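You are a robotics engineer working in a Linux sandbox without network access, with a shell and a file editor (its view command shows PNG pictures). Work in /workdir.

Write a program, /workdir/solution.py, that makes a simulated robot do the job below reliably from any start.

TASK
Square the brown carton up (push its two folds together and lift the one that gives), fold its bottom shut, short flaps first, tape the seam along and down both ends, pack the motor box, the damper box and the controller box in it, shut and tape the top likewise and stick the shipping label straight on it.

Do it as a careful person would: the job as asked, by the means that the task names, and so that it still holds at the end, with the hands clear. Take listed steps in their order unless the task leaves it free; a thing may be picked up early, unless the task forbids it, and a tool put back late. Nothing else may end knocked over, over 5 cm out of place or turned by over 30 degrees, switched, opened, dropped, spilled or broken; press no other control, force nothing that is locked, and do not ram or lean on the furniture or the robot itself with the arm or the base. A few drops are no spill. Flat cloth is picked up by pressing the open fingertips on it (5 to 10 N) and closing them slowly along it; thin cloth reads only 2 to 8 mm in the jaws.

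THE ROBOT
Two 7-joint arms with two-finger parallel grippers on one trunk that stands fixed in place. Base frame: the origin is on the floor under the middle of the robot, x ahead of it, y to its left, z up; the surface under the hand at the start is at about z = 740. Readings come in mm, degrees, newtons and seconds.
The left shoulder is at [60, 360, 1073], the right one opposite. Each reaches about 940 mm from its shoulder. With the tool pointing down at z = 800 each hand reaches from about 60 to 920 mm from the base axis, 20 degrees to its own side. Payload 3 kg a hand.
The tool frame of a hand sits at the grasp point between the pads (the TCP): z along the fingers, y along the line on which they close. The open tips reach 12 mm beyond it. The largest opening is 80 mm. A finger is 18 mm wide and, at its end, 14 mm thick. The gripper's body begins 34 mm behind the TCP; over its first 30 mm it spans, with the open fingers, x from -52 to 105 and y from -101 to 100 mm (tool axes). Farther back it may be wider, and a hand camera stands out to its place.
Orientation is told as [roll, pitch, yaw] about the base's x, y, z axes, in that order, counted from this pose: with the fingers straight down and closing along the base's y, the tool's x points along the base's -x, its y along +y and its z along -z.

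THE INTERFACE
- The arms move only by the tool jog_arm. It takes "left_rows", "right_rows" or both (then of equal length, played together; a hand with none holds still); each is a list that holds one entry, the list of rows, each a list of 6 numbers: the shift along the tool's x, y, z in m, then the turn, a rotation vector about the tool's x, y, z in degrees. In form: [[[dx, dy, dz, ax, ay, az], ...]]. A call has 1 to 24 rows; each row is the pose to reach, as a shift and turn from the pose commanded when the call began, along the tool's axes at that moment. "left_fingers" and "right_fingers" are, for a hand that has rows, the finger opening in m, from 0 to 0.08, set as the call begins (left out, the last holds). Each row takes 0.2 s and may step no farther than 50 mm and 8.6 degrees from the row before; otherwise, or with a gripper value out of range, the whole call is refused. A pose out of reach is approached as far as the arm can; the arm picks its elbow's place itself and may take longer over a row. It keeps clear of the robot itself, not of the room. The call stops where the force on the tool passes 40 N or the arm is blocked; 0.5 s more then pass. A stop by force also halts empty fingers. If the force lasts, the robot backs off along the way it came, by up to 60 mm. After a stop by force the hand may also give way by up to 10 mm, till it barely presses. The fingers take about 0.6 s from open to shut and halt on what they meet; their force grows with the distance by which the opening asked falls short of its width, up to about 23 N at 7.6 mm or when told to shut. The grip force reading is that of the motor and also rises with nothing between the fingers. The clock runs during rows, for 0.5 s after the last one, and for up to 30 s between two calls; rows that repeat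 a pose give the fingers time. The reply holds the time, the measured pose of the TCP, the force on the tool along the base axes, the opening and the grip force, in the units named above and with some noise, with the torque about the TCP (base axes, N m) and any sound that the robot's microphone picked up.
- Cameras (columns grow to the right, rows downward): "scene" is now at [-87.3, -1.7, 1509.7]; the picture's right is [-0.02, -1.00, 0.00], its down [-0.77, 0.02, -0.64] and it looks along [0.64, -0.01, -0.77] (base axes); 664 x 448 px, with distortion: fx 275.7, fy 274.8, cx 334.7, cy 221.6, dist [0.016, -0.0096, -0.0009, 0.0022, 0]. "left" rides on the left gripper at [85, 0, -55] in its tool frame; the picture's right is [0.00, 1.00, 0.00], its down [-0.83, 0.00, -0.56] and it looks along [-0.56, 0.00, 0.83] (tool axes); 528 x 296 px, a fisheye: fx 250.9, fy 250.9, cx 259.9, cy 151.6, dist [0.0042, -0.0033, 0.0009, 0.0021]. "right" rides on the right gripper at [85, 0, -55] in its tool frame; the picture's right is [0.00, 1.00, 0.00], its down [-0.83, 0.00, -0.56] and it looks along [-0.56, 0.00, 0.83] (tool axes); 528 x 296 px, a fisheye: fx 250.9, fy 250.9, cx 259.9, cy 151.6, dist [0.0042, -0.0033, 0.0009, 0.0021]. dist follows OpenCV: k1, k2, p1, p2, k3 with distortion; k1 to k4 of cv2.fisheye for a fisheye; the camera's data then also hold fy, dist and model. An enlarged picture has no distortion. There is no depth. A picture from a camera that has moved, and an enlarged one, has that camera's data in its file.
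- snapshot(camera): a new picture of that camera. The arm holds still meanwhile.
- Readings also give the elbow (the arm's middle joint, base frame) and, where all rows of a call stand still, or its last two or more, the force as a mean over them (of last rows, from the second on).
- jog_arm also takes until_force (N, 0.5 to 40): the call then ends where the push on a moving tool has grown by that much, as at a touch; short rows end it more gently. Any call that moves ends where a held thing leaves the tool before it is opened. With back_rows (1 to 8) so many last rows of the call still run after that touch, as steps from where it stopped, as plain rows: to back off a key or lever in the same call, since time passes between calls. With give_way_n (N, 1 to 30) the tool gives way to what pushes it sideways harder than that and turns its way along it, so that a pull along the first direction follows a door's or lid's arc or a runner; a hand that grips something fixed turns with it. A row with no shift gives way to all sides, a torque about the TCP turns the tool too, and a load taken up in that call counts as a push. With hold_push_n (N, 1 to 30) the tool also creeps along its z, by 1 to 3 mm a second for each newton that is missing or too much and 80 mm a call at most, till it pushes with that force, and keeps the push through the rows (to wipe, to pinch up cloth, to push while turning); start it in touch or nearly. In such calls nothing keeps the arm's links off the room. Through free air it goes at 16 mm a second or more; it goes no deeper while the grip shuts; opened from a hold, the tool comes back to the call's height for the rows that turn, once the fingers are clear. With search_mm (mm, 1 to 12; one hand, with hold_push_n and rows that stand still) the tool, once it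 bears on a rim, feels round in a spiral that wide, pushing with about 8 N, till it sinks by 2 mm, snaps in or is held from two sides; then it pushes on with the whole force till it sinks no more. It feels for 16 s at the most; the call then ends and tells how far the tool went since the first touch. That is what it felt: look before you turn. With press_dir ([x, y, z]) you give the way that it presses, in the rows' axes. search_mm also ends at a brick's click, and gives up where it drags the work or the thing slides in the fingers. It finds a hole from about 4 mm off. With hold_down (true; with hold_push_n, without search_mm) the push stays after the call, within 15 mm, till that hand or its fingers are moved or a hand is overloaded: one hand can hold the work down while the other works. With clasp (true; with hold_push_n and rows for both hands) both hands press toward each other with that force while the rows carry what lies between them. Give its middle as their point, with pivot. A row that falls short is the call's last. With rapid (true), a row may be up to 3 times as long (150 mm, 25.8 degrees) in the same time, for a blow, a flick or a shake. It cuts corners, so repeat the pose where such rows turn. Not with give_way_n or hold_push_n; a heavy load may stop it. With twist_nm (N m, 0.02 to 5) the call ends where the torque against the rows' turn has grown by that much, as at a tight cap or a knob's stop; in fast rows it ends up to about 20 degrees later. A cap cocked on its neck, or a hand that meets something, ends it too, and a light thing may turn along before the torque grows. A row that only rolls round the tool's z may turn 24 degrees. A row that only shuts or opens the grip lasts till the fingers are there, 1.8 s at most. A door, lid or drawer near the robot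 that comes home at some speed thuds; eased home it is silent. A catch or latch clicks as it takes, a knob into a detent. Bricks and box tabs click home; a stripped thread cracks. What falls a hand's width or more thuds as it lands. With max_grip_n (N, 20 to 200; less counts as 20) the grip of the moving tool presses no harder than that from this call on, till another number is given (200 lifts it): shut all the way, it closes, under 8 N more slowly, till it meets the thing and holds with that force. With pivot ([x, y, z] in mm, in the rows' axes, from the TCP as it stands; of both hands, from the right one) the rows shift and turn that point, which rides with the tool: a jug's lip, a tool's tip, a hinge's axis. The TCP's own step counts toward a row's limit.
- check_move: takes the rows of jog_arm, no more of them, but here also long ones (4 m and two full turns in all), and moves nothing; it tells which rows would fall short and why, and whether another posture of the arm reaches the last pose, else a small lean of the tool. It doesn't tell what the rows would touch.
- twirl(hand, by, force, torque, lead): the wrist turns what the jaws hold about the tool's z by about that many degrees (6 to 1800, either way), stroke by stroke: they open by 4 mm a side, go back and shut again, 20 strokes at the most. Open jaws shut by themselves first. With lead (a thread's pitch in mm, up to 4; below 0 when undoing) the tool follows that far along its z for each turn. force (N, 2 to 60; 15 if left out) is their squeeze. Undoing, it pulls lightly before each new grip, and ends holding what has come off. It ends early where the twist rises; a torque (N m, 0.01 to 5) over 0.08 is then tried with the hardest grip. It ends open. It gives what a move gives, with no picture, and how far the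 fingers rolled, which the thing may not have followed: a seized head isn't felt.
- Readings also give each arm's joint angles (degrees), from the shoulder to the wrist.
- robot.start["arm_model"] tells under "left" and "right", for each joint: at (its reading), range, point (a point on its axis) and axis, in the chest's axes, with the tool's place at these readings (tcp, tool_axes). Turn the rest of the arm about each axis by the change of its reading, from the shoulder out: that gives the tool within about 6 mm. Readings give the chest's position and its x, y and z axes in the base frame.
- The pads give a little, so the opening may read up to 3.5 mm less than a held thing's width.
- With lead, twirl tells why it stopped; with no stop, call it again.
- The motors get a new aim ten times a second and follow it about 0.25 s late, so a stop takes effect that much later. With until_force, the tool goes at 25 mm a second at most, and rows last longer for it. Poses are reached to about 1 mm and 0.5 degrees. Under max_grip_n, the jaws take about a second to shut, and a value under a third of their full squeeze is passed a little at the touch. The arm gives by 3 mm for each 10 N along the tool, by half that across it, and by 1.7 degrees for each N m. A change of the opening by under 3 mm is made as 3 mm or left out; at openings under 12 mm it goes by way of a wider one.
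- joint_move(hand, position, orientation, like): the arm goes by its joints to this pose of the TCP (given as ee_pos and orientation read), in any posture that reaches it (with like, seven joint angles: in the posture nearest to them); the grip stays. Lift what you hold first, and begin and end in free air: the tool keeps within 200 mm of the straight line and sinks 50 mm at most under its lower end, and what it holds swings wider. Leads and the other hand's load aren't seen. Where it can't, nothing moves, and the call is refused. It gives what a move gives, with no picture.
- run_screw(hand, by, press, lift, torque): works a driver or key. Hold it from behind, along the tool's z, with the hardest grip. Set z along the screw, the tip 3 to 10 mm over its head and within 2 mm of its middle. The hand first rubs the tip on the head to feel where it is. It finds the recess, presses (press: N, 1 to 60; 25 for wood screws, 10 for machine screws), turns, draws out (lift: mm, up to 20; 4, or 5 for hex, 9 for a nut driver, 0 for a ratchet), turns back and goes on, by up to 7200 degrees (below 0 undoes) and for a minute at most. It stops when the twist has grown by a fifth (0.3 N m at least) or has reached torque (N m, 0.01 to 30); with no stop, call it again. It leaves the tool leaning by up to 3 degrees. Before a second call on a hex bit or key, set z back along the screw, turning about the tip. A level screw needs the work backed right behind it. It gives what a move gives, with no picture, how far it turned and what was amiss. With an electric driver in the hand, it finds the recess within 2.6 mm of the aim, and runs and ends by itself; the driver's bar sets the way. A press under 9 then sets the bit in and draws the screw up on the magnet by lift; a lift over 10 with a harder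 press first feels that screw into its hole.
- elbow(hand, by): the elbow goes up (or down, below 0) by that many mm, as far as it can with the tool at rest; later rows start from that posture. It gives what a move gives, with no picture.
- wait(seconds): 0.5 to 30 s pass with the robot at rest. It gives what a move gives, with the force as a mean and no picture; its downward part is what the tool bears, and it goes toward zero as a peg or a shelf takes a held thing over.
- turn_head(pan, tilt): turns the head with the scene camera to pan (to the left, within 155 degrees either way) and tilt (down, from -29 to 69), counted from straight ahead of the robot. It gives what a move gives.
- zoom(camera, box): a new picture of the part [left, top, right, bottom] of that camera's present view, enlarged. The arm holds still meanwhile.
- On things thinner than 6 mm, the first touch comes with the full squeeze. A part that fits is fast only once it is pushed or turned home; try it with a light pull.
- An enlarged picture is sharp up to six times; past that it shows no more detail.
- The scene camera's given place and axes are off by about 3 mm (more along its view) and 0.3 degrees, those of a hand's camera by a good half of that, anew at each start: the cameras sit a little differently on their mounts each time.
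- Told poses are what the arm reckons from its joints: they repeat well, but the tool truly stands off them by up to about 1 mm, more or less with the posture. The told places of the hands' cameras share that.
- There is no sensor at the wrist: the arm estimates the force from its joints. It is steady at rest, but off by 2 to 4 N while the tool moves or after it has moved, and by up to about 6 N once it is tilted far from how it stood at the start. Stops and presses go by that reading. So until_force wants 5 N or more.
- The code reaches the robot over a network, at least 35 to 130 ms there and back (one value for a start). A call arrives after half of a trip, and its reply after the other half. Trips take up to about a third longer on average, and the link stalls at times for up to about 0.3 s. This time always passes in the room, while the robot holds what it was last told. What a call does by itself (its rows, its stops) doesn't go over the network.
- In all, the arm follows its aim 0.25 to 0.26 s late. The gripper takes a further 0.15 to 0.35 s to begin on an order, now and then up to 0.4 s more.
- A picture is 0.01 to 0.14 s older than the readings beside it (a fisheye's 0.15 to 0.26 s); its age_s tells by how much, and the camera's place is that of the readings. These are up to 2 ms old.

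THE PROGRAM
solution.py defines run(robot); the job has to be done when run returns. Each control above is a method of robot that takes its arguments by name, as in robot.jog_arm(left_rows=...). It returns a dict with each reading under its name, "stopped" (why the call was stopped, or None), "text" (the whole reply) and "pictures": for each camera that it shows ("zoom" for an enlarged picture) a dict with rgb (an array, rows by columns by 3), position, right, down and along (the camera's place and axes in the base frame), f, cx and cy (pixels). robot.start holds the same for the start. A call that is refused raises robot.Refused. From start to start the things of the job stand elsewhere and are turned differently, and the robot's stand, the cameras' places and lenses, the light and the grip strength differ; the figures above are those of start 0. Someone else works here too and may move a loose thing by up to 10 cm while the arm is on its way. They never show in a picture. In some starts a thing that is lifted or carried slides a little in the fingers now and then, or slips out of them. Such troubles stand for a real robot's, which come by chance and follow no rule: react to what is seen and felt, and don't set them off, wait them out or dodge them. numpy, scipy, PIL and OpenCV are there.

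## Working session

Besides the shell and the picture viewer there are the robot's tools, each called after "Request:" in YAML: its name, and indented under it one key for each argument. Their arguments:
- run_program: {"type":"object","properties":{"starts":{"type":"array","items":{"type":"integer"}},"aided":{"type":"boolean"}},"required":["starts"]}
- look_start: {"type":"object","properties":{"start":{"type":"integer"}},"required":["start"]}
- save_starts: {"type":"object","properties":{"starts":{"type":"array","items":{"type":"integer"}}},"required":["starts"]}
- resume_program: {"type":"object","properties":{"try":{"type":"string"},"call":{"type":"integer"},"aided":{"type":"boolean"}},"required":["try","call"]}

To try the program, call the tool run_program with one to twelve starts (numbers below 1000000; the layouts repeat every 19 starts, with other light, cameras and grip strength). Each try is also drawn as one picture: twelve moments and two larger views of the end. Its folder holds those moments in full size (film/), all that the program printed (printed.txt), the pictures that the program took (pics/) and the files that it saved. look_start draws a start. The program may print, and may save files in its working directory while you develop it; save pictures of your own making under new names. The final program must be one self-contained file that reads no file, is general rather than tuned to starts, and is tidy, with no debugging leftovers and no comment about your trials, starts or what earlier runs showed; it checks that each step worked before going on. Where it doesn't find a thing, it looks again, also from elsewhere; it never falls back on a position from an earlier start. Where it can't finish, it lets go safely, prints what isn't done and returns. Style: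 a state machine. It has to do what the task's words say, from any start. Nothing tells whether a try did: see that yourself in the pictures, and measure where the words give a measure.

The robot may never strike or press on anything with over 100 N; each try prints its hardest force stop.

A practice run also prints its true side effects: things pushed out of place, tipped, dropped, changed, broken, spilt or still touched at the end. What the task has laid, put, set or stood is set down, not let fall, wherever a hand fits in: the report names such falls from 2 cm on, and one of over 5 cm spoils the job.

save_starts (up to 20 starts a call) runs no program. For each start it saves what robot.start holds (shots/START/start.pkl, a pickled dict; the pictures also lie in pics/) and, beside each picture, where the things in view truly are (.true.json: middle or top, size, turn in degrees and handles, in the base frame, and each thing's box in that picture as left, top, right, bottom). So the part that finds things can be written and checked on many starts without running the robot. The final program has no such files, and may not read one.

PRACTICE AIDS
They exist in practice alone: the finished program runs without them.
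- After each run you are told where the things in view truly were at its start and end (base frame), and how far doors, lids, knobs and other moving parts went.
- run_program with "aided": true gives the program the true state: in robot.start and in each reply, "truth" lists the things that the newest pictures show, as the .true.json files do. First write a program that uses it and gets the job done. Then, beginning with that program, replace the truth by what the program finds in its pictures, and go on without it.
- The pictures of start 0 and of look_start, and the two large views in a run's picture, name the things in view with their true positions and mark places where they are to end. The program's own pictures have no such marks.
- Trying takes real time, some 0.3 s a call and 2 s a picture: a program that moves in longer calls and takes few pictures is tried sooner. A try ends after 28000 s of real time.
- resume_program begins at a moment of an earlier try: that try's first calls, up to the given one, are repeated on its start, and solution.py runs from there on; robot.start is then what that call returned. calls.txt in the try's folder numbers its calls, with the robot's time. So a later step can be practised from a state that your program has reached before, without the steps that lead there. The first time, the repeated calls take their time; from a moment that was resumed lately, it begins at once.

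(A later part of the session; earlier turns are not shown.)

View /workdir/tmp/a.png

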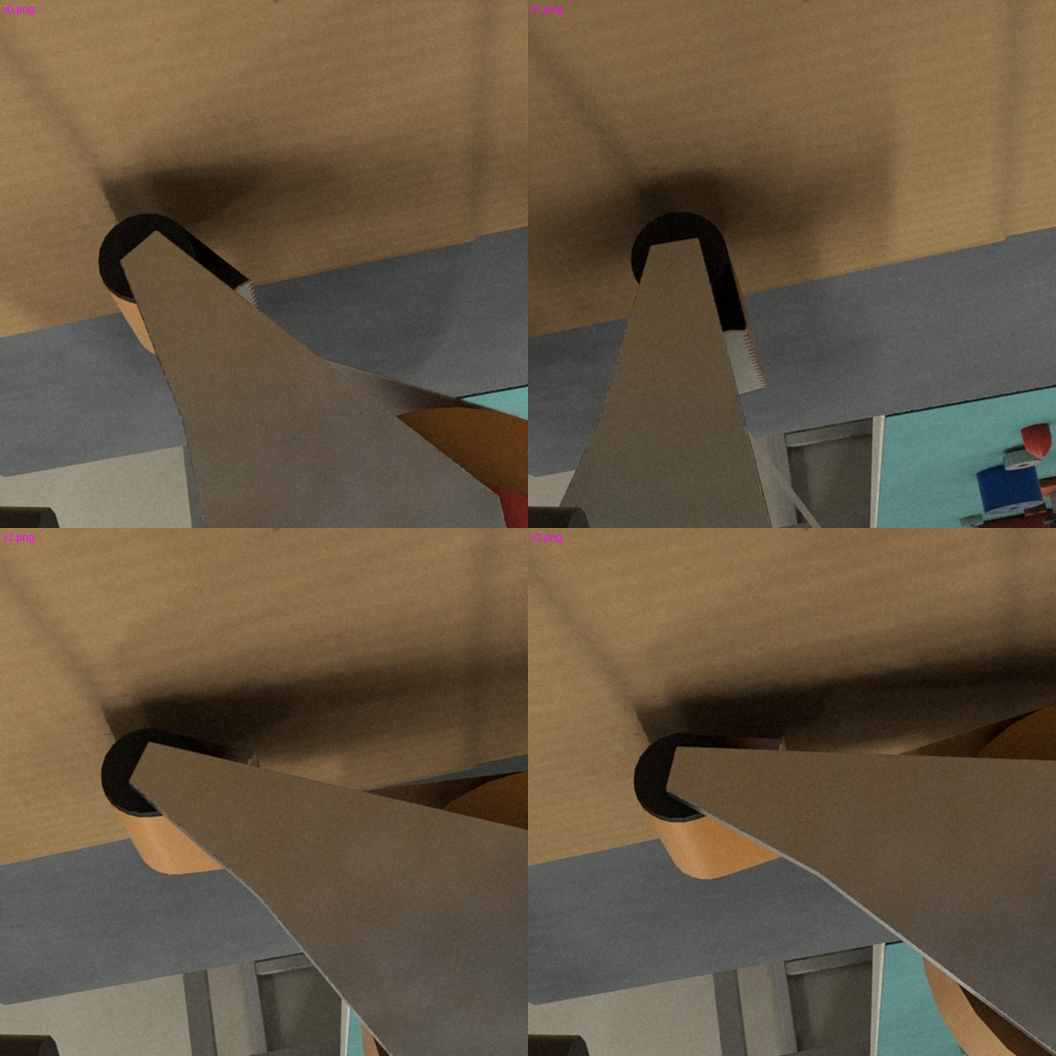

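```bash
cd /workdir; ls; cat dev/lib0.py; echo ------; cat dev/t.py; echo ------; cat dev/kin.py
```

```text
dev
pics
runs
shots
solution.py
start0
tmp
import numpy as np, cv2, json
from scipy.spatial.transform import Rotation as Rot
from PIL import Image
R0 = np.diag([-1.0, 1.0, -1.0])
def rpy2R(o): return Rot.from_euler('xyz', o, degrees=True).as_matrix() @ R0
def R2rpy(R): return Rot.from_matrix(R @ R0).as_euler('xyz', degrees=True)
def unit(v): v=np.asarray(v,float); return v/np.linalg.norm(v)
def frame(z, y):
    z=unit(z); y=np.asarray(y,float); y=unit(y-z*(y@z)); return np.column_stack([np.cross(y,z),y,z])
def rot(axis,deg): return Rot.from_rotvec(unit(axis)*np.radians(deg)).as_matrix()
class Bot:
    def __init__(s, robot):
        s.robot=robot; s.r=robot.start if 'left_ee_pos' in robot.start else robot.wait(seconds=0.5)
        s.cmd={h:s.pose(h) for h in ('left','right')}
    def pose(s,h): return np.array(s.r[h+'_ee_pos'],float), rpy2R(s.r[h+'_orientation'])
    def force(s,h): return np.array(s.r[h+'_wrist_force'],float)
    def interp(s,a,b,step=40,ang=7):
        rv=Rot.from_matrix(a[1].T@b[1]).as_rotvec()
        n=max(1,int(np.ceil(max(np.linalg.norm(b[0]-a[0])/step,np.degrees(np.linalg.norm(rv))/ang))))
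        return n,rv
    def play(s,paths,fingers=None,**kw):
        n=max(len(p) for p in paths.values())
        for k in range(0,n,24):
            a=dict(kw)
            ends={}
            for h,p in paths.items():
                p=list(p)+[p[-1]]*(n-len(p))
                p0,R=s.cmd[h]
                a[h+'_rows']=[[list(map(float,R.T@(q-p0)/1000))+list(map(float,np.degrees(Rot.from_matrix(R.T@Q).as_rotvec()))) for q,Q in p[k:k+24]]]
                ends[h]=p[k:k+24][-1]
                if fingers and h in fingers and k==0: a[h+'_fingers']=fingers[h]/1000
            s.r=s.robot.jog_arm(**a)
            short=[l for l in s.r['text'].split('\n') if 'reach' in l or 'short' in l]
            if short: print('SHORT',short)
            extra=[l for l in s.r['text'].split('\n') if not l.startswith(('clock','left_','right_','chest','head','left joints','right joints')) and l not in short]
            if extra and not s.r['stopped']: print('NOTE',extra)
            if s.r['stopped'] or short:
                print('STOP',s.r['stopped'])
                for h in paths: s.cmd[h]=s.pose(h)
                return s.r
            for h in paths: s.cmd[h]=ends[h]
        return s.r
    def move(s,left=None,right=None,step=40,ang=7,fingers=None,**kw):
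        T={h:t for h,t in (('left',left),('right',right)) if t is not None}
        T={h:(np.array(t[0],float), s.cmd[h][1] if t[1] is None else t[1]) for h,t in T.items()}
        n=max(s.interp(s.cmd[h],T[h],step,ang)[0] for h in T)
        paths={}
        for h in T:
            a=s.cmd[h]; rv=s.interp(a,T[h])[1]
            paths[h]=[(a[0]+(T[h][0]-a[0])*k/n, a[1]@Rot.from_rotvec(rv*k/n).as_matrix()) for k in range(1,n+1)]
        return s.play(paths,fingers,**kw)
    def show(s,tag=''):
        r=s.r
        print(tag,'t',r['clock'],*[f"| {h[0]} {r[h+'_ee_pos']} {r[h+'_orientation']} F{r[h+'_wrist_force']} w{r[h+'_grip_width']}" for h in('left','right')], r['stopped'] or '')
    def save(s,p,name):
        Image.fromarray(p['rgb']).save(name+'.png')
        json.dump({k:(v.tolist() if hasattr(v,'tolist') else v) for k,v in p.items() if k!='rgb'},open(name+'.json','w'))
    def zoom(s,cam,box,name):
        r=s.robot.zoom(camera=cam,box=[int(x) for x in box]); s.save(r['pictures']['zoom'],name); return r
    def snap(s,cam,name):
        r=s.robot.snapshot(camera=cam); s.save(r['pictures'][cam],name); return r
    def look(s,h,cam_pos,target,up):
        """put the hand camera at cam_pos looking at the target; `up` ~ tool +x"""
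        al=unit(np.array(target,float)-cam_pos); u=unit(np.array(up,float)-al*(np.array(up,float)@al))
        C=np.column_stack([np.cross(-u,al),-u,al])
        Ct=np.column_stack([[0,1,0],unit([-.827,0,-.562]),unit([-.562,0,.827])])
        R=C@Ct.T
        return np.array(cam_pos,float)-R@np.array([85,0,-55.]),R
def thing(r,name):
    for t in r.get('truth',[]):
        if t['name']==name: return t
def carton_state(b,cam='scene'):
    r=b.robot.snapshot(camera=cam)
    s=[]
    for t in r.get('truth',[]):
        if t['name']=='brown carton': s.append(f"C{t['centre']} yaw{t['yaw']} tilt{t['tilt']}")
        elif 'now' in t: s.append(f"{t['name'][13:]}={t['now']}")
    print('   STATE','; '.join(sorted(s)))
    return r
Z=np.array([0,0,1.])
def wall(b,cam='scene'):
    r=b.robot.snapshot(camera=cam)
    c=thing(r,'brown carton'); w=thing(r,'brown carton back wall'); l=thing(r,'brown carton left wall')
    print('    ',c and (c['centre'],c['yaw'],c['tilt']), w and (w['now'],w['pivot']), l and l['now'])
    return r
X=np.array([1.,0,0]); Y=np.array([0,1.,0])
def scene_zoom(b,P,half,name):
    c=b.robot.start['pictures']['scene']; d=np.array(P)-c['position']; z=d@c['along']
    x=c['f']*(d@c['right'])/z+c['cx']; y=c['f']*(d@c['down'])/z+c['cy']; h=c['f']*half/z
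    return b.zoom('scene',(max(0,x-1.48*h),max(0,y-h),min(663,x+1.48*h),min(447,y+h)),name)
ROLL=np.array([-(141.5+42),-50+18,0])
def gp(pr,psi):
    x=Z*np.cos(np.radians(psi))-X*np.sin(np.radians(psi))
    Q=np.column_stack([x,np.cross(Y,x),Y]); return np.array(pr,float)-Q@ROLL,Q
def hand_zoom(b,h,P,half,name):
    p,R=b.pose(h); d=R.T@(np.array(P,float)-p)-[85,0,-55]
    x,y,z=d[1],d@[-.827,0,-.562],d@[-.562,0,.827]; r=np.hypot(x,y)+1e-9; t=np.arctan2(r,z)
    cx=260+251*t*x/r; cy=151+251*t*y/r; k=251*half/np.linalg.norm(d)
    return b.zoom(h,(max(0,cx-k),max(0,cy-k),min(527,cx+k),min(295,cy+k)),name)
------
def run(robot):
    b=Bot(robot)
    b.move(left=([520,0,900],None))
    b.move(left=b.look('left',np.array([520,20,880.]),[540,-230,770],Y)); b.show()
    k=0
    for psi,dz in ((0,7),(35,6),(-25,5),(-37,5)):
        b.move(right=gp([540,-230,800],psi),step=20)
        b.move(right=gp([540,-230,772],psi),step=20)
        b.move(right=gp([540,-230,750],psi),step=3,until_force=6); b.show()
        z=b.cmd['right'][0][2]-gp([0,0,0],psi)[0][2]; print('roller z',z)
        b.move(right=gp([540,-230,z-dz],psi),step=3); b.r=robot.wait(seconds=1); b.show(psi); print(b.r['right_moment'])
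        b.move(right=gp([510,-230,z-dz],psi),step=4); b.show(psi); print(b.r['right_moment'])
        b.move(right=gp([490,-230,z+15],psi),step=5); b.show(psi); print(b.r['right_moment'])
        r=hand_zoom(b,'left',[520,-230,775],70,f'v{k}'); k+=1
        print(thing(r,'brown carton'))
------
class Arm:
    def __init__(s, m, chest):
        s.q0=np.array(m['at']); s.lim=np.array(m['range']); s.pt=np.array(m['point'])+chest
        s.ax=np.array([unit(a) for a in m['axis']]); s.tcp=np.array(m['tcp'])+chest
        U,_,V=np.linalg.svd(np.array(m['tool_axes']).T); s.R=U@V
    def fk(s,q):
        R=np.eye(3); t=np.zeros(3); pts=[];axs=[]
        Rs=Rot.from_rotvec(s.ax*np.radians(q-s.q0)[:,None]).as_matrix()
        for i in range(7):
            pts.append(R@s.pt[i]+t); axs.append(R@s.ax[i])
            t=R@(s.pt[i]-Rs[i]@s.pt[i])+t; R=R@Rs[i]
        return R@s.tcp+t, R@s.R, np.array(pts), np.array(axs)
    def ik(s,p,R,q,iters=60,rest=None):
        q=np.array(q,float)
        for it in range(iters):
            P,Q,pts,axs=s.fk(q)
            e=np.r_[(p-P)/300,Rot.from_matrix(R@Q.T).as_rotvec()]
            if np.linalg.norm(e)<1e-3 and it>3: break
            J=np.vstack([np.cross(axs,P-pts).T/300,axs.T])
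            Ji=J.T@np.linalg.inv(J@J.T+1e-3*np.eye(6))
            x=(q-s.lim.mean(1))/(s.lim[:,1]-s.lim[:,0])*2
            g=-0.1*x**5
            if rest is not None: g=g-0.03*np.radians(q-rest)
            d=Ji@e+(np.eye(7)-Ji@J)@g
            d*=min(1,0.3/np.abs(d).max())
            q=np.clip(q+np.degrees(d),s.lim[:,0]+2,s.lim[:,1]-2)
        P,Q,_,_=s.fk(q)
        return q, np.linalg.norm(p-P), np.degrees(Rot.from_matrix(R@Q.T).magnitude())
```

```bash
cd /workdir; cat tmp/mm.py; echo -----; cat tmp/ortho.py; echo ----; cat tmp/mont.py; ls tmp; ls runs
```

```text
import sys
from PIL import Image, ImageDraw
out=sys.argv[1]; cols=int(sys.argv[2]); fs=sys.argv[3:]
ims=[Image.open(f).convert('RGB') for f in fs]
w=max(i.width for i in ims); h=max(i.height for i in ims)
rows=(len(ims)+cols-1)//cols
M=Image.new('RGB',(w*cols,h*rows))
for k,i in enumerate(ims):
    ImageDraw.Draw(i).text((3,3),fs[k].split('/')[-1],fill=(255,0,255))
    M.paste(i,((k%cols)*w,(k//cols)*h))
if M.width>1600: M=M.resize((1600,int(M.height*1600/M.width)),Image.LANCZOS)
M.save(out)
-----
import sys,json,numpy as np,cv2
def proj(c,P):
    d=np.asarray(P,float)-np.array(c['position'])
    x,y,z=d@np.array(c['right']),d@np.array(c['down']),d@np.array(c['along'])
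    m=c.get('model')
    if m=='fisheye':
        r=np.hypot(x,y)+1e-9; t=np.arctan2(r,z); k=c['dist']
        s=t*(1+k[0]*t**2+k[1]*t**4+k[2]*t**6+k[3]*t**8)/r; a,b=x*s,y*s
    else:
        a,b=x/z,y/z
        if m:
            k1,k2,p1,p2,k3=c['dist']; r2=a*a+b*b; s=1+k1*r2+k2*r2*r2+k3*r2**3
            a,b=a*s+2*p1*a*b+p2*(r2+2*a*a), b*s+p1*(r2+2*b*b)+2*p2*a*b
    return np.stack([c['f']*a+c['cx'],c.get('fy',c['f'])*b+c['cy']],-1)
def ortho(name,O,ex,ey,xr,yr,sc=3,st=10):
    c=json.load(open(name+'.json')); im=cv2.imread(name+'.png')
    xs=np.arange(xr[0],xr[1],1/sc); ys=np.arange(yr[1],yr[0],-1/sc)
    X,Y=np.meshgrid(xs,ys)
    P=np.array(O,float)+X[...,None]*np.array(ex,float)+Y[...,None]*np.array(ey,float)
    q=proj(c,P).astype(np.float32)
    o=cv2.remap(im,q[...,0],q[...,1],cv2.INTER_CUBIC); g=o.copy()
    for x in range(int(np.ceil(xr[0]/st)*st),xr[1],st):
        px=int(round((x-xr[0])*sc)); cv2.line(g,(px,0),(px,g.shape[0]),(0,255,0) if x%(5*st) else (255,0,0),1)
        if x%(2*st)==0: cv2.putText(o,str(x),(px+1,10),0,.35,(255,255,255)); cv2.putText(g,str(x),(px+1,10),0,.35,(255,255,255))
    for y in range(int(np.ceil(yr[0]/st)*st),yr[1],st):
        py=int(round((yr[1]-y)*sc)); cv2.line(g,(0,py),(g.shape[1],py),(0,255,0) if y%(5*st) else (255,0,0),1)
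        if y%(2*st)==0: cv2.putText(o,str(y),(0,py-1),0,.35,(255,255,255)); cv2.putText(g,str(y),(0,py-1),0,.35,(255,255,255))
    return cv2.addWeighted(o,.65,g,.35,0)
----
import pickle, numpy as np, json
from PIL import Image, ImageDraw
ims=[]
for s in range(19):
    d=pickle.load(open(f'shots/{s}/start.pkl','rb'))
    im=Image.fromarray(d['pictures']['scene']['rgb']).crop((170,90,560,310)).resize((624,352),Image.LANCZOS)
    ImageDraw.Draw(im).text((5,5),str(s),fill=(255,0,0))
    ims.append(im)
    t=json.load(open(f'shots/{s}/pics/000_scene.true.json'))['things']
    print(s, d['left_ee_pos'], d['right_ee_pos'], d['chest position'], d['head pan, tilt'], d['pictures']['scene']['position'])
    for x in t:
        if x['name'] in('brown carton','motor box','damper box','controller box','shipping label','label feeder') or 'carton' not in x['name']:
            print('    ',x['name'],x.get('centre'),x.get('yaw'),x.get('size'))
for k in range(0,19,6):
    M=Image.new('RGB',(1248,1056))
    for i,im in enumerate(ims[k:k+6]): M.paste(im,((i%2)*624,(i//2)*352))
    M.save(f'tmp/m{k//6}.png')
a.png
b.png
grid.py
h_front.png
h_frontcz.png
h_frontz.png
h_side.png
h_side2.png
h_side2z.png
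h_sidez.png
m0.png
m1.png
m2.png
m3.png
mm.py
mont.py
o0.png
o1.png
o2.png
ortho.py
002_start0
003_start0
004_start0
005_start0
006_start5
007_start5
008_start5
009_start5
010_start1
011_start1
012_start17
013_start7
014_start7
015_start7
```

View /workdir/start0/pics/000_scene.png

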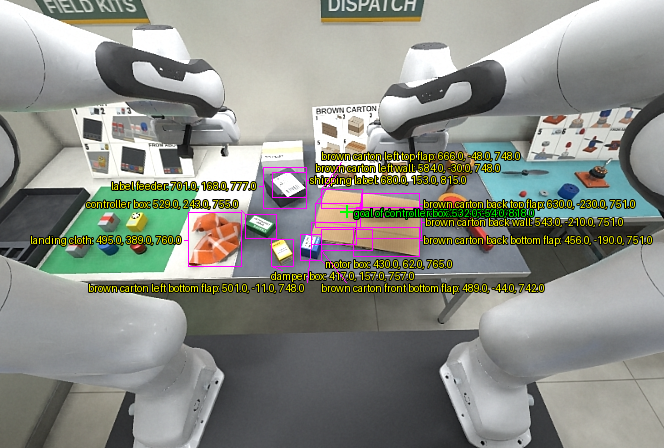

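```bash
cd /workdir; python tmp/mont.py; cat shots/0/pics/000_scene.true.json | head -c 6000
```

```text
0 [541.6, 327.9, 1060.8] [522.3, -199.2, 1032.7] [-0.1, 0.1, 1072.9] [-1.2, 50.3] [ -87.3   -1.7 1509.7]
     brown carton [576.0, -64.0, 742.0] -103.0 [220.0, 101.0, 4.0]
     motor box [430.0, 62.0, 765.0] 165.0 [56.0, 56.0, 50.0]
     damper box [417.0, 157.0, 757.0] -59.0 [45.0, 70.0, 35.0]
     controller box [529.0, 243.0, 755.0] 60.0 [90.0, 52.0, 30.0]
     shipping label [680.0, 153.0, 815.0] -53.0 [76.0, 114.0, 0.0]
     landing cloth [495.0, 389.0, 760.0] None None
     label feeder [701.0, 168.0, 777.0] -53.0 [120.0, 118.0, 75.0]
1 [495.0, 191.6, 1007.8] [633.4, -206.2, 1039.9] [-0.1, 0.2, 1072.9] [-5.0, 51.8] [ -89.    -6.5 1507.7]
     brown carton [431.0, -106.0, 742.0] -86.0 [220.0, 101.0, 4.0]
     motor box [466.0, 61.0, 765.0] -87.0 [56.0, 56.0, 50.0]
     damper box [433.0, 173.0, 757.0] -52.0 [45.0, 70.0, 35.0]
     controller box [552.0, 187.0, 755.0] 121.0 [90.0, 52.0, 30.0]
     shipping label [674.0, 153.0, 815.0] -73.0 [76.0, 114.0, 0.0]
     label feeder [699.0, 161.0, 777.0] -73.0 [120.0, 118.0, 75.0]
     landing cloth [495.0, 389.0, 760.0] None None
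     red tape gun [592.0, -467.0, 769.0] 3.0 [307.0, 125.0, 58.0]
2 [608.6, 133.8, 1077.6] [554.5, -292.2, 1027.1] [0.0, 0.1, 1073.1] [-8.1, 52.8] [ -90.4  -10.4 1506.4]
     brown carton [423.0, -189.0, 742.0] -91.0 [220.0, 101.0, 4.0]
     motor box [383.0, -15.0, 765.0] -86.0 [56.0, 56.0, 50.0]
     damper box [543.0, -23.0, 757.0] 125.0 [45.0, 70.0, 35.0]
     controller box [412.0, 149.0, 755.0] 49.0 [90.0, 52.0, 30.0]
     shipping label [595.0, 102.0, 815.0] -96.0 [76.0, 114.0, 0.0]
     label feeder [621.0, 100.0, 777.0] -96.0 [120.0, 118.0, 75.0]
     red tape gun [518.0, -567.0, 769.0] 5.0 [307.0, 125.0, 58.0]
3 [638.6, 140.8, 981.9] [481.1, -351.8, 1063.1] [0.0, -0.2, 1073.2] [-4.7, 45.8] [ -83.5   -6.6 1515.9]
     brown carton [587.0, -268.0, 742.0] -88.0 [220.0, 101.0, 4.0]
     motor box [621.0, 96.0, 765.0] 25.0 [56.0, 56.0, 50.0]
     damper box [525.0, 32.0, 757.0] 79.0 [45.0, 70.0, 35.0]
     controller box [577.0, -67.0, 755.0] 75.0 [90.0, 52.0, 30.0]
     shipping label [754.0, 33.0, 815.0] -80.0 [76.0, 114.0, 0.0]
     landing cloth [595.0, 239.0, 760.0] None None
     label feeder [780.0, 37.0, 777.0] -80.0 [120.0, 118.0, 75.0]
4 [497.9, 183.9, 1008.0] [638.7, -238.3, 1014.4] [-0.1, -0.1, 1073.0] [-3.4, 50.3] [ -87.4   -4.6 1509.7]
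     brown carton [579.0, -89.0, 742.0] -70.0 [220.0, 101.0, 4.0]
     motor box [551.0, 87.0, 765.0] -105.0 [56.0, 56.0, 50.0]
     damper box [463.0, 248.0, 757.0] -79.0 [45.0, 70.0, 35.0]
     controller box [570.0, 234.0, 755.0] -155.0 [90.0, 52.0, 30.0]
     shipping label [751.0, 125.0, 815.0] -87.0 [76.0, 114.0, 0.0]
     red tape gun [649.0, -423.0, 769.0] 12.0 [307.0, 125.0, 58.0]
     landing cloth [545.0, 389.0, 760.0] None None
5 [480.1, 70.9, 994.8] [532.9, -391.1, 1012.7] [-0.1, -0.1, 1072.9] [-14.0, 50.3] [ -89.5  -18.6 1509.7]
     brown carton [605.0, -264.0, 742.0] -85.0 [220.0, 101.0, 4.0]
     motor box [489.0, -48.0, 765.0] 121.0 [56.0, 56.0, 50.0]
     damper box [478.0, 47.0, 757.0] 40.0 [45.0, 70.0, 35.0]
     controller box [583.0, 98.0, 755.0] 84.0 [90.0, 52.0, 30.0]
     shipping label [697.0, -33.0, 815.0] -106.0 [76.0, 114.0, 0.0]
     landing cloth [545.0, 239.0, 760.0] None None
     label feeder [723.0, -40.0, 777.0] -106.0 [120.0, 118.0, 75.0]
6 [548.1, 131.2, 1018.5] [549.4, -423.5, 1023.9] [-0.1, -0.0, 1072.9] [-9.5, 44.0] [ -83.   -13.6 1518.4]
     brown carton [763.0, -235.0, 742.0] -91.0 [220.0, 101.0, 4.0]
     motor box [605.0, -23.0, 765.0] 107.0 [56.0, 56.0, 50.0]
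     damper box [589.0, 74.0, 757.0] -15.0 [45.0, 70.0, 35.0]
     controller box [708.0, -13.0, 755.0] 90.0 [90.0, 52.0, 30.0]
     shipping label [832.0, -17.0, 815.0] -96.0 [76.0, 114.0, 0.0]
     landing cloth [645.0, 239.0, 760.0] None None
     red tape gun [719.0, -633.0, 769.0] -6.0 [307.0, 125.0, 58.0]
     label feeder [858.0, -20.0, 777.0] -96.0 [120.0, 118.0, 75.0]
     spare motor [595.0, 480.0, 763.0] -90.0 [36.0, 36.0, 47.0]
7 [521.2, 312.7, 1031.2] [583.0, -166.1, 980.8] [-0.1, 0.0, 1072.8] [8.3, 48.9] [ -86.8   11.2 1511.6]
     brown carton [513.0, -38.0, 742.0] -84.0 [220.0, 101.0, 4.0]
     motor box [549.0, 139.0, 765.0] 103.0 [56.0, 56.0, 50.0]
     damper box [426.0, 315.0, 757.0] -177.0 [45.0, 70.0, 35.0]
     controller box [436.0, 162.0, 755.0] -165.0 [90.0, 52.0, 30.0]
     shipping label [638.0, 178.0, 815.0] -85.0 [76.0, 114.0, 0.0]
     red tape gun [598.0, -372.0, 769.0] 4.0 [307.0, 125.0, 58.0]
     landing cloth [495.0, 439.0, 760.0] None None
8 [628.8, 231.8, 1034.0] [578.0, -357.0, 1058.0] [0.0, 0.0, 1073.1] [-5.0, 44.6] [ -82.6   -7.2 1517.6]
     brown carton [710.0, -211.0, 742.0] -106.0 [220.0, 101.0, 4.0]
     motor box [546.0, -1.0, 765.0] 170.0 [56.0, 56.0, 50.0]
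     damper box [595.0, 153.0, 757.0] 38.0 [45.0, 70.0, 35.0]
     controller box [706.0, 139.0, 755.0] -164.0 [90.0, 52.0, 30.0]
     shipping label [835.0, 80.0, 815.0] -121.0 [76.0, 114.0, 0.0]
     landing cloth [645.0, 289.0, 760.0] None None
     label feeder [857.0, 67.0, 777.0] -121.0 [120.0, 118.0, 75.0]
     spare motor [595.0, 530.0, 763.0] -90.0 [36.0, 36.0, 47.0]
9 [590.2, 292.5, 1038.8] [618.9, -308.4, 1050.6] [-0.1, -0.2, 1073.0] [-2.0, 50.0] [ -87.    -2.6 1510.1]
     brown carton [638.0, -94.0, 742.0] -77.0 [220.0, 101.0, 4.0]
     motor box [510.0, 65.0, 765.0] 148.0 [56.0, 56.0, 50.0]
     damper box [456.0, 223.0, 757.0] -165.0 [45.0, 70.0, 35.0]
     controller box [604.0, 165.0, 755.0] 85.0 [90.0, 52.0, 30.0]
     shipping label [713.0, 154.0, 815.0] -97.0 [76.0, 114.0, 0.0]
     landing cloth [545.0, 389.0, 760.0] None None
     red tape gun [596.0, -459.0, 769.0] 31.0 [307.0, 125.0, 58.0]
     label feeder [738.0, 151.0, 777.0] -97.0 [120.0, 118.0, 75.0]
10 [617.3, 107.0, 1081.1] [463.8, -287.9, 1023.4] [0.0, 0.0, 1072.9] [-10.2, 51.0] [ -89.2  -13.5 1508.7]
     brown carton [612.0, -234.0, 742.0] -74.0 [220.0, 101.0, 4.0]
     motor box [476.0, -3.0, 765.0] -20.0 [56.0, 56.0, 50.0]
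     damper box [389.0, 149.0, 757.0] -12.0 [45.0, 70.0, 35.0]
     controller box [486.0, 114.0, 755.0] 130.0 [90.0, 52.0, 30.0]
     shipping label [615.0, 37.0, 815.0] -87.0 [76.0, 114.0, 0.0]
     label feeder [641.0, 38.0, 777.0] -87.0 [120.0, 118.0, 75.0]
     landing cloth [495.0, 289.0, 760.0] None None
11 [574.3, 147.7, 1039.3] [526.8, -317.5, 1042.2] [-0.1, 0.1, 1072.9] [-11.9, 48.3] [ -87.2  -16.1 1512.4]
     brown carton [595.0, -273.0, 742.0] -94.0 [220.0, 101.0, 4.0]
     motor box [498.0, 40.0, 765.0] 14.0 [56.0, 56.0, 50.0]
     damper box [607.0, 142.0, 757.0] -35.0 [45.0, 70.0, 35.0]
     controller box [580.0, -63.0, 755.0] 157.0 [90.0, 52.0, 30.0]
     shipping label [733.0, 71.0, 815.0] -83.0 [76.0, 114.0, 0.0]
     landing cloth [595.0, 289.0, 760.0] None None
     label feeder [759.0, 74.0, 777.0] -83.0 [120.0, 118.0, 75.0]
12 [517.0, 158.1, 1052.8] [451.1, -320.3, 1006.9] [0.1, 0.0, 1073.2] [-5.8, 49.1] [ -86.6   -8.  1511.3]
     motor box [392.0, -155.0, 765.0] -166.0 [56.0, 56.0, 50.0]
     damper box [426.0, 98.0, 757.0] -112.0 [45.0, 70.0, 35.0]
     controller box [551.0, 109.0, 755.0] 107.0 [90.0, 52.0, 30.0]
     shipping label [667.0, 78.0, 815.0] -56.0 [76.0, 114.0, 0.0]
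     landing cloth [495.0, 289.0, 760.0] None None
     label feeder [688.0, 92.0, 777.0] -56.0 [120.0, 118.0, 75.0]
     red tape gun [587.0, -584.0, 769.0] -13.0 [307.0, 125.0, 58.0]
13 [407.0, 54.3, 1055.3] [451.4, -278.0, 1017.0] [0.2, -0.0, 1073.0] [-3.3, 46.9] [ -84.4   -4.7 1514.3]
     motor box [486.0, -31.0, 765.0] 13.0 [56.0, 56.0, 50.0]
     damper box [485.0, 60.0, 757.0] -35.0 [45.0, 70.0, 35.0]
     controller box [604.0, 16.0, 755.0] -109.0 [90.0, 52.0, 30.0]
     shipping label [740.0, 5.0, 815.0] -90.0 [76.0, 114.0, 0.0]
     landing cloth [595.0, 239.0, 760.0] None None
14 [566.8, 113.0, 1041.5] [443.3, -322.2, 1023.2] [-0.0, 0.0, 1073.0] [-9.2, 44.8] [ -83.5  -13.1 1517.4]
     brown carton [591.0, -304.0, 742.0] -75.0 [220.0, 101.0, 4.0]
     motor box [571.0, -37.0, 765.0] -41.0 [56.0, 56.0, 50.0]
     damper box [616.0, 75.0, 757.0] -177.0 [45.0, 70.0, 35.0]
     controller box [723.0, -76.0, 755.0] 121.0 [90.0, 52.0, 30.0]
     shipping label [796.0, 60.0, 815.0] -65.0 [76.0, 114.0, 0.0]
     landing cloth [645.0, 239.0, 760.0] None None
     label feeder [820.0, 71.0, 777.0] -65.0 [120.0, 118.0, 75.0]
15 [563.6, 187.8, 1081.9] [498.5, -310.4, 1023.1] [0.1, 0.2, 1072.9] [-7.3, 48.6] [ -86.4   -9.9 1512. ]
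     brown carton [723.0, -158.0, 742.0] -93.0 [220.0, 101.0, 4.0]
     motor box [499.0, -25.0, 765.0] -103.0 [56.0, 56.0, 50.0]
     damper box [505.0, 152.0, 757.0] 55.0 [45.0, 70.0, 35.0]
     controller box [609.0, 59.0, 755.0] -87.0 [90.0, 52.0, 30.0]
     shipping label [767.0, 56.0, 815.0] -85.0 [76.0, 114.0, 0.0]
     landing cloth [595.0, 289.0, 760.0] None None
     red tape gun [660.0, -573.0, 769.0] 11.0 [307.0, 125.0, 58.0]
     label feeder [793.0, 58.0, 777.0] -85.0 [120.0, 118.0, 75.0]
16 [633.4, 291.1, 1002.1] [531.0, -275.6, 1082.2] [0.1, 0.0, 1072.9] [-4.7, 48.8] [ -86.2   -6.4 1511.8]
     brown carton [524.0, -113.0, 742.0] -83.0 [220.0, 101.0, 4.0]
     motor box [469.0, 102.0, 765.0] -123.0 [56.0, 56.0, 50.0]
     damper box [526.0, 216.0, 757.0] 89.0 [45.0, 70.0, 35.0]
     controller box [573.0, 78.0, 755.0] -50.0 [90.0, 52.0, 30.0]
     shipping label [703.0, 40.0, 815.0] -99.0 [76.0, 114.0, 0.0]
     landing cloth [545.0, 339.0, 760.0] None None
     label feeder [729.0, 36.0, 777.0] -99.0 [120.0, 118.0, 75.0]
17 [482.7, 49.8, 1020.2] [497.7, -415.5, 1048.9] [-0.1, -0.0, 1073.1] [-8.3, 51.7] [ -89.4  -11.  1507.9]
     brown carton [465.0, -240.0, 742.0] -90.0 [220.0, 101.0, 4.0]
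     motor box [637.0, -131.0, 765.0] -54.0 [56.0, 56.0, 50.0]
     damper box [384.0, 66.0, 757.0] -169.0 [45.0, 70.0, 35.0]
     controller box [460.0, -72.0, 755.0] 76.0 [90.0, 52.0, 30.0]
     shipping label [590.0, 5.0, 815.0] -90.0 [76.0, 114.0, 0.0]
     label feeder [616.0, 5.0, 777.0] -90.0 [120.0, 118.0, 75.0]
     landing cloth [445.0, 239.0, 760.0] None None
     red tape gun [499.0, -628.0, 769.0] 5.0 [307.0, 125.0, 58.0]
18 [468.7, 244.5, 1085.0] [478.6, -186.1, 1054.5] [-0.1, 0.1, 1073.2] [-1.7, 53.1] [ -90.    -2.2 1506.1]
     brown carton [523.0, -67.0, 742.0] -86.0 [220.0, 101.0, 4.0]
     motor box [333.0, 97.0, 765.0] 139.0 [56.0, 56.0, 50.0]
     damper box [363.0, 200.0, 757.0] 145.0 [45.0, 70.0, 35.0]
     controller box [476.0, 135.0, 755.0] -130.0 [90.0, 52.0, 30.0]
     shipping label [619.0, 131.0, 815.0] -54.0 [76.0, 114.0, 0.0]
     landing cloth [445.0, 389.0, 760.0] None None
     label feeder [640.0, 146.0, 777.0] -54.0 [120.0, 118.0, 75.0]
{"time_s": 0.0, "things": [{"name": "brown carton", "centre": [576.0, -64.0, 742.0], "size": [220.0, 101.0, 4.0], "yaw": -103.0, "tilt": 0, "foot_top_z": [740.0, 743.0]}, {"name": "motor box", "centre": [430.0, 62.0, 765.0], "size": [56.0, 56.0, 50.0], "yaw": 165.0, "tilt": 0, "foot_top_z": [740.0, 790.0], "box": [300, 234, 321, 260]}, {"name": "brown carton inside", "top": [532.0, -54.0, 818.0], "size": [208.0, 138.0], "yaw": -103.0}, {"name": "damper box", "centre": [417.0, 157.0, 757.0], "size": [45.0, 70.0, 35.0], "yaw": -59.0, "tilt": 0, "foot_top_z": [740.0, 775.0], "box": [271, 239, 293, 266]}, {"name": "controller box", "centre": [529.0, 243.0, 755.0], "size": [90.0, 52.0, 30.0], "yaw": 60.0, "tilt": 0, "foot_top_z": [740.0, 770.0], "box": [245, 214, 276, 238]}, {"name": "shipping label", "centre":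 [680.0, 153.0, 815.0], "size": [76.0, 114.0, 0.0], "yaw": -53.0, "tilt": 0, "foot_top_z": [814.0, 816.0], "box": [272, 172, 306, 197]}, {"name": "brown carton back wall", "centre": [543.0, -210.0, 751.0], "moves": "turns", "axis": [-0.98, 0.22, 0.0], "pivot": [519.0, -317.0, 749.0], "now": 178.0, "shut_open": [90.0, 0.0], "box": [356, 207, 421, 238]}, {"name": "brown carton back bottom flap", "centre": [456.0, -190.0, 751.0], "handles": [[419.0, -219.0, 751.0]], "moves": "turns", "axis": [-0.22, -0.98, 0.0], "pivot": [493.0, -199.0, 751.0], "now": 0.0, "shut_open": [90.0, 0.0], "box": [353, 227, 419, 256]}, {"name": "brown carton back top flap", "centre": [630.0, -230.0, 751.0], "handles": [[659.0, -236.0, 751.0]], "moves": "turns", "axis": [0.22, 0.98, 0.0], "pivot": [592.0, -221.0, 751.0], "now": 0.0, "shut_open": [90.0, 0.0], "box": [361, 193, 419, 216]}, {"name": "landing cloth", "centre": [495.0, 389.0, 760.0], "corners": [[381.0, 452.0, 753.0], [431.0, 314.0, 758.0], [543.0, 324.0, 760.0], [579.0, 479.0, 753.0]], "top_z": 797.0, "own_corners": [[521.0, 489.0, 741.0], [556.0, 410.0, 756.0], [526.0, 338.0, 782.0], [378.0, 426.0, 741.0]], "lies_open": 0.23, "box": [188, 212, 241, 266]}, {"name": "brown carton front bottom flap", "centre": [489.0, -44.0, 742.0], "handles": [[468.0, -3.0, 742.0]], "moves": "turns", "axis": [0.22, 0.98, 0.0], "pivot": [526.0, -53.0, 742.0], "now": 0.0, "shut_open": [90.0, 0.0], "box": [321, 229, 372, 250]}, {"name": "brown carton left wall", "centre": [584.0, -30.0, 748.0], "moves": "turns", "axis": [-0.98, 0.22, 0.0], "pivot": [567.0, -103.0, 749.0], "now": 2.0, "shut_open": [90.0, 0.0], "box": [315, 203, 360, 227]}, {"name": "brown carton left bottom flap", "centre": [501.0, -11.0, 748.0], "handles": [[466.0, -28.0, 749.0]], "moves":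 "turns", "axis": [-0.22, -0.97, 0.03], "pivot": [538.0, -19.0, 748.0], "now": 0.0, "shut_open": [90.0, 0.0], "box": [311, 222, 356, 244]}, {"name": "brown carton front top flap", "centre": [663.0, -83.0, 742.0], "handles": [[692.0, -90.0, 742.0]], "moves": "turns", "axis": [-0.22, -0.98, 0.0], "pivot": [625.0, -75.0, 742.0], "now": 0.0, "shut_open": [90.0, 0.0]}, {"name": "brown carton left top flap", "centre": [666.0, -48.0, 748.0], "handles": [[696.0, -55.0, 748.0]], "moves": "turns", "axis": [0.22, 0.97, -0.03], "pivot": [629.0, -40.0, 748.0], "now": 0.0, "shut_open": [90.0, 0.0], "box": [321, 189, 362, 208]}, {"name": "label feeder", "centre": [701.0, 168.0, 777.0], "size": [120.0, 118.0, 75.0], "yaw": -53.0, "tilt": 0, "foot_top_z": [740.0, 815.0], "box": [263, 167, 306, 208]}]}
```

```bash
cd /workdir; ls runs/013_start7 runs/014_start7 runs/015_start7 runs/012_start17 runs/011_start1 runs/010_start1; ls runs/015_start7/*; cat runs/015_start7/printed.txt
```

```text
runs/010_start1:
calls.txt
film
film.png
gz0.json
gz0.png
gz1.json
gz1.png
gz2.json
gz2.png
gz3.json
gz3.png
gz4.json
gz4.png
gz5.json
gz5.png
pics
printed.txt
solution.py

runs/011_start1:
calls.txt
film
film.png
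pics
printed.txt
solution.py

runs/012_start17:
calls.txt
film
film.png
gz0.json
gz0.png
gz1.json
gz1.png
gz2.json
gz2.png
gz3.json
gz3.png
gz4.json
gz4.png
gz5.json
gz5.png
pics
printed.txt
solution.py

runs/013_start7:
calls.txt
film
film.png
grip0.json
grip0.png
grip1.json
grip1.png
pics
printed.txt
solution.py
t0.json
t0.png
t1.json
t1.png
t2.json
t2.png
up.json
up.png

runs/014_start7:
calls.txt
film
film.png
pics
printed.txt
solution.py
v0.json
v0.png

runs/015_start7:
calls.txt
film
film.png
pics
printed.txt
solution.py
v0.json
v0.png
v1.json
v1.png
v2.json
v2.png
v3.json
v3.png
runs/015_start7/calls.txt
runs/015_start7/film.png
runs/015_start7/printed.txt
runs/015_start7/solution.py
runs/015_start7/v0.json
runs/015_start7/v0.png
runs/015_start7/v1.json
runs/015_start7/v1.png
runs/015_start7/v2.json
runs/015_start7/v2.png
runs/015_start7/v3.json
runs/015_start7/v3.png

runs/015_start7/film:
00_33s.png
01_38s.png
02_43s.png
03_49s.png
04_54s.png
05_60s.png
06_60s.png
07_66s.png
08_72s.png
09_77s.png
10_83s.png
11_83s.png

runs/015_start7/pics:
046_zoom.json
046_zoom.png
056_zoom.json
056_zoom.png
066_zoom.json
066_zoom.png
076_zoom.json
076_zoom.png
 t 38.1 | l [521.1, -80.5, 877.4] [12.0, -31.1, -96.3] F[-0.2, 0.4, -0.9] w60.0 | r [501.5, -230.1, 978.3] [117.3, 89.9, 27.3] F[1.8, 2.3, -4.2] w22.0 
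STOP stopped in row 6 (right hand): the force on the tool changed by as much as was asked; the commanded pose now lies on the row's line, as far along as the tool got
 t 42.1 | l [520.8, -80.6, 877.4] [12.0, -31.2, -96.3] F[-0.8, 0.0, 0.0] w60.0 | r [572.6, -229.7, 946.8] [129.1, 90.0, 39.1] F[1.4, 0.7, -3.4] w22.0 stopped in row 6 (right hand): the force on the tool changed by as much as was asked; the commanded pose now lies on the row's line, as far along as the tool got
roller z 763.3
0 t 44.8 | l [520.4, -80.7, 877.7] [12.0, -31.2, -96.3] F[-0.8, 0.1, -0.1] w60.0 | r [573.0, -230.5, 946.3] [-178.3, 89.7, 91.8] F[2.7, -0.6, 14.6] w22.0 
[0.16, 0.28, 0.56]
0 t 47.0 | l [520.5, -80.6, 877.6] [12.0, -31.2, -96.3] F[-0.9, 0.0, 0.0] w60.0 | r [543.2, -230.0, 946.4] [159.0, 89.3, 69.0] F[4.1, 0.1, 14.8] w22.0 
[0.45, 0.08, 0.49]
0 t 48.7 | l [520.7, -80.8, 877.5] [11.9, -31.2, -96.3] F[-1.5, -0.2, 0.2] w60.0 | r [521.2, -230.5, 961.5] [110.5, 89.8, 20.5] F[1.8, 0.3, -3.7] w22.0 
[0.21, -0.36, 0.24]
None
STOP stopped in row 6 (right hand): the force on the tool changed by as much as was asked; the commanded pose now lies on the row's line, as far along as the tool got
 t 53.1 | l [520.6, -80.7, 877.6] [12.0, -31.2, -96.3] F[-0.9, -0.1, -1.1] w60.0 | r [460.6, -229.6, 931.7] [90.4, 54.5, 0.4] F[2.2, 0.6, -2.4] w22.0 stopped in row 6 (right hand): the force on the tool changed by as much as was asked; the commanded pose now lies on the row's line, as far along as the tool got
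roller z 763.0311539097365
35 t 55.8 | l [520.4, -80.7, 877.7] [12.0, -31.2, -96.3] F[-0.9, -0.2, -1.1] w60.0 | r [461.4, -230.1, 929.6] [90.4, 53.5, 0.3] F[0.4, 0.3, 11.5] w22.0 
[0.11, -0.99, 0.57]
35 t 57.9 | l [520.6, -80.7, 877.6] [12.0, -31.2, -96.3] F[-0.8, 0.0, -1.2] w60.0 | r [432.2, -230.9, 929.1] [90.4, 53.1, 0.1] F[2.1, 0.7, 8.1] w22.0 
[0.31, -1.16, 0.31]
35 t 59.7 | l [520.6, -80.7, 877.5] [12.0, -31.2, -96.3] F[-0.8, -0.9, -1.2] w60.0 | r [411.1, -230.5, 946.6] [89.8, 55.5, -0.1] F[1.1, 1.6, -4.8] w22.0 
[0.2, 0.01, 0.36]
None
STOP stopped in row 6 (right hand): the force on the tool changed by as much as was asked; the commanded pose now lies on the row's line, as far along as the tool got
 t 65.5 | l [520.7, -80.7, 877.5] [12.0, -31.2, -96.3] F[-0.4, -0.3, -1.9] w60.0 | r [646.7, -230.7, 913.1] [-90.0, 63.8, 180.0] F[1.8, 1.0, -2.6] w22.0 stopped in row 6 (right hand): the force on the tool changed by as much as was asked; the commanded pose now lies on the row's line, as far along as the tool got
roller z 760.3163054544772
-25 t 68.0 | l [520.6, -80.7, 877.6] [12.0, -31.2, -96.3] F[-0.4, -0.3, -1.8] w60.0 | r [647.3, -230.1, 911.6] [-90.1, 64.0, -179.9] F[1.8, 0.4, 7.3] w22.0 
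[0.19, 0.81, 0.53]
-25 t 70.2 | l [520.5, -80.7, 877.6] [12.0, -31.2, -96.3] F[-0.4, -0.3, -1.8] w60.0 | r [617.2, -229.6, 911.5] [-90.3, 64.0, 179.9] F[1.8, 1.3, 7.7] w22.0 
[0.35, 0.88, 0.48]
-25 t 71.9 | l [520.7, -80.8, 877.5] [11.9, -31.2, -96.3] F[-0.3, -0.3, -1.5] w60.0 | r [596.2, -229.8, 927.5] [-89.5, 65.8, -179.4] F[2.2, 1.6, -3.3] w22.0 
[0.08, -0.17, 0.44]
None
STOP stopped in row 6 (right hand): the force on the tool changed by as much as was asked; the commanded pose now lies on the row's line, as far along as the tool got
 t 76.4 | l [520.6, -80.7, 877.6] [12.0, -31.2, -96.3] F[-0.7, 0.3, -1.2] w60.0 | r [676.3, -230.4, 889.2] [-89.9, 53.0, -180.0] F[2.0, 0.4, -0.4] w22.0 stopped in row 6 (right hand): the force on the tool changed by as much as was asked; the commanded pose now lies on the row's line, as far along as the tool got
roller z 761.9084646471873
-37 t 78.9 | l [520.6, -80.7, 877.6] [12.0, -31.2, -96.3] F[-0.6, 0.3, -1.2] w60.0 | r [675.9, -229.2, 886.6] [-90.0, 52.0, -179.8] F[1.8, 0.1, 5.3] w22.0 
[-0.03, 0.63, 0.63]
-37 t 81.0 | l [520.6, -80.7, 877.6] [12.0, -31.2, -96.3] F[-0.6, 0.4, -1.2] w60.0 | r [645.8, -229.7, 886.0] [-90.0, 51.9, -179.9] F[2.8, 1.3, 4.3] w22.0 
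[0.41, 0.73, 0.47]
-37 t 82.8 | l [520.7, -80.8, 877.5] [12.0, -31.2, -96.3] F[-0.5, 0.4, -1.2] w60.0 | r [625.0, -229.8, 903.2] [-89.6, 53.9, -179.6] F[0.8, 1.7, -4.8] w22.0 
[0.32, -0.3, 0.4]
None
```

```bash
cd /workdir; python tmp/mm.py tmp/a.png 3 runs/015_start7/v0.png runs/015_start7/v1.png runs/015_start7/v3.png runs/013_start7/t0.png runs/013_start7/t2.png runs/013_start7/up.png; python tmp/mm.py tmp/b.png 3 runs/012_start17/gz?.png
```

```text
(no output)
```

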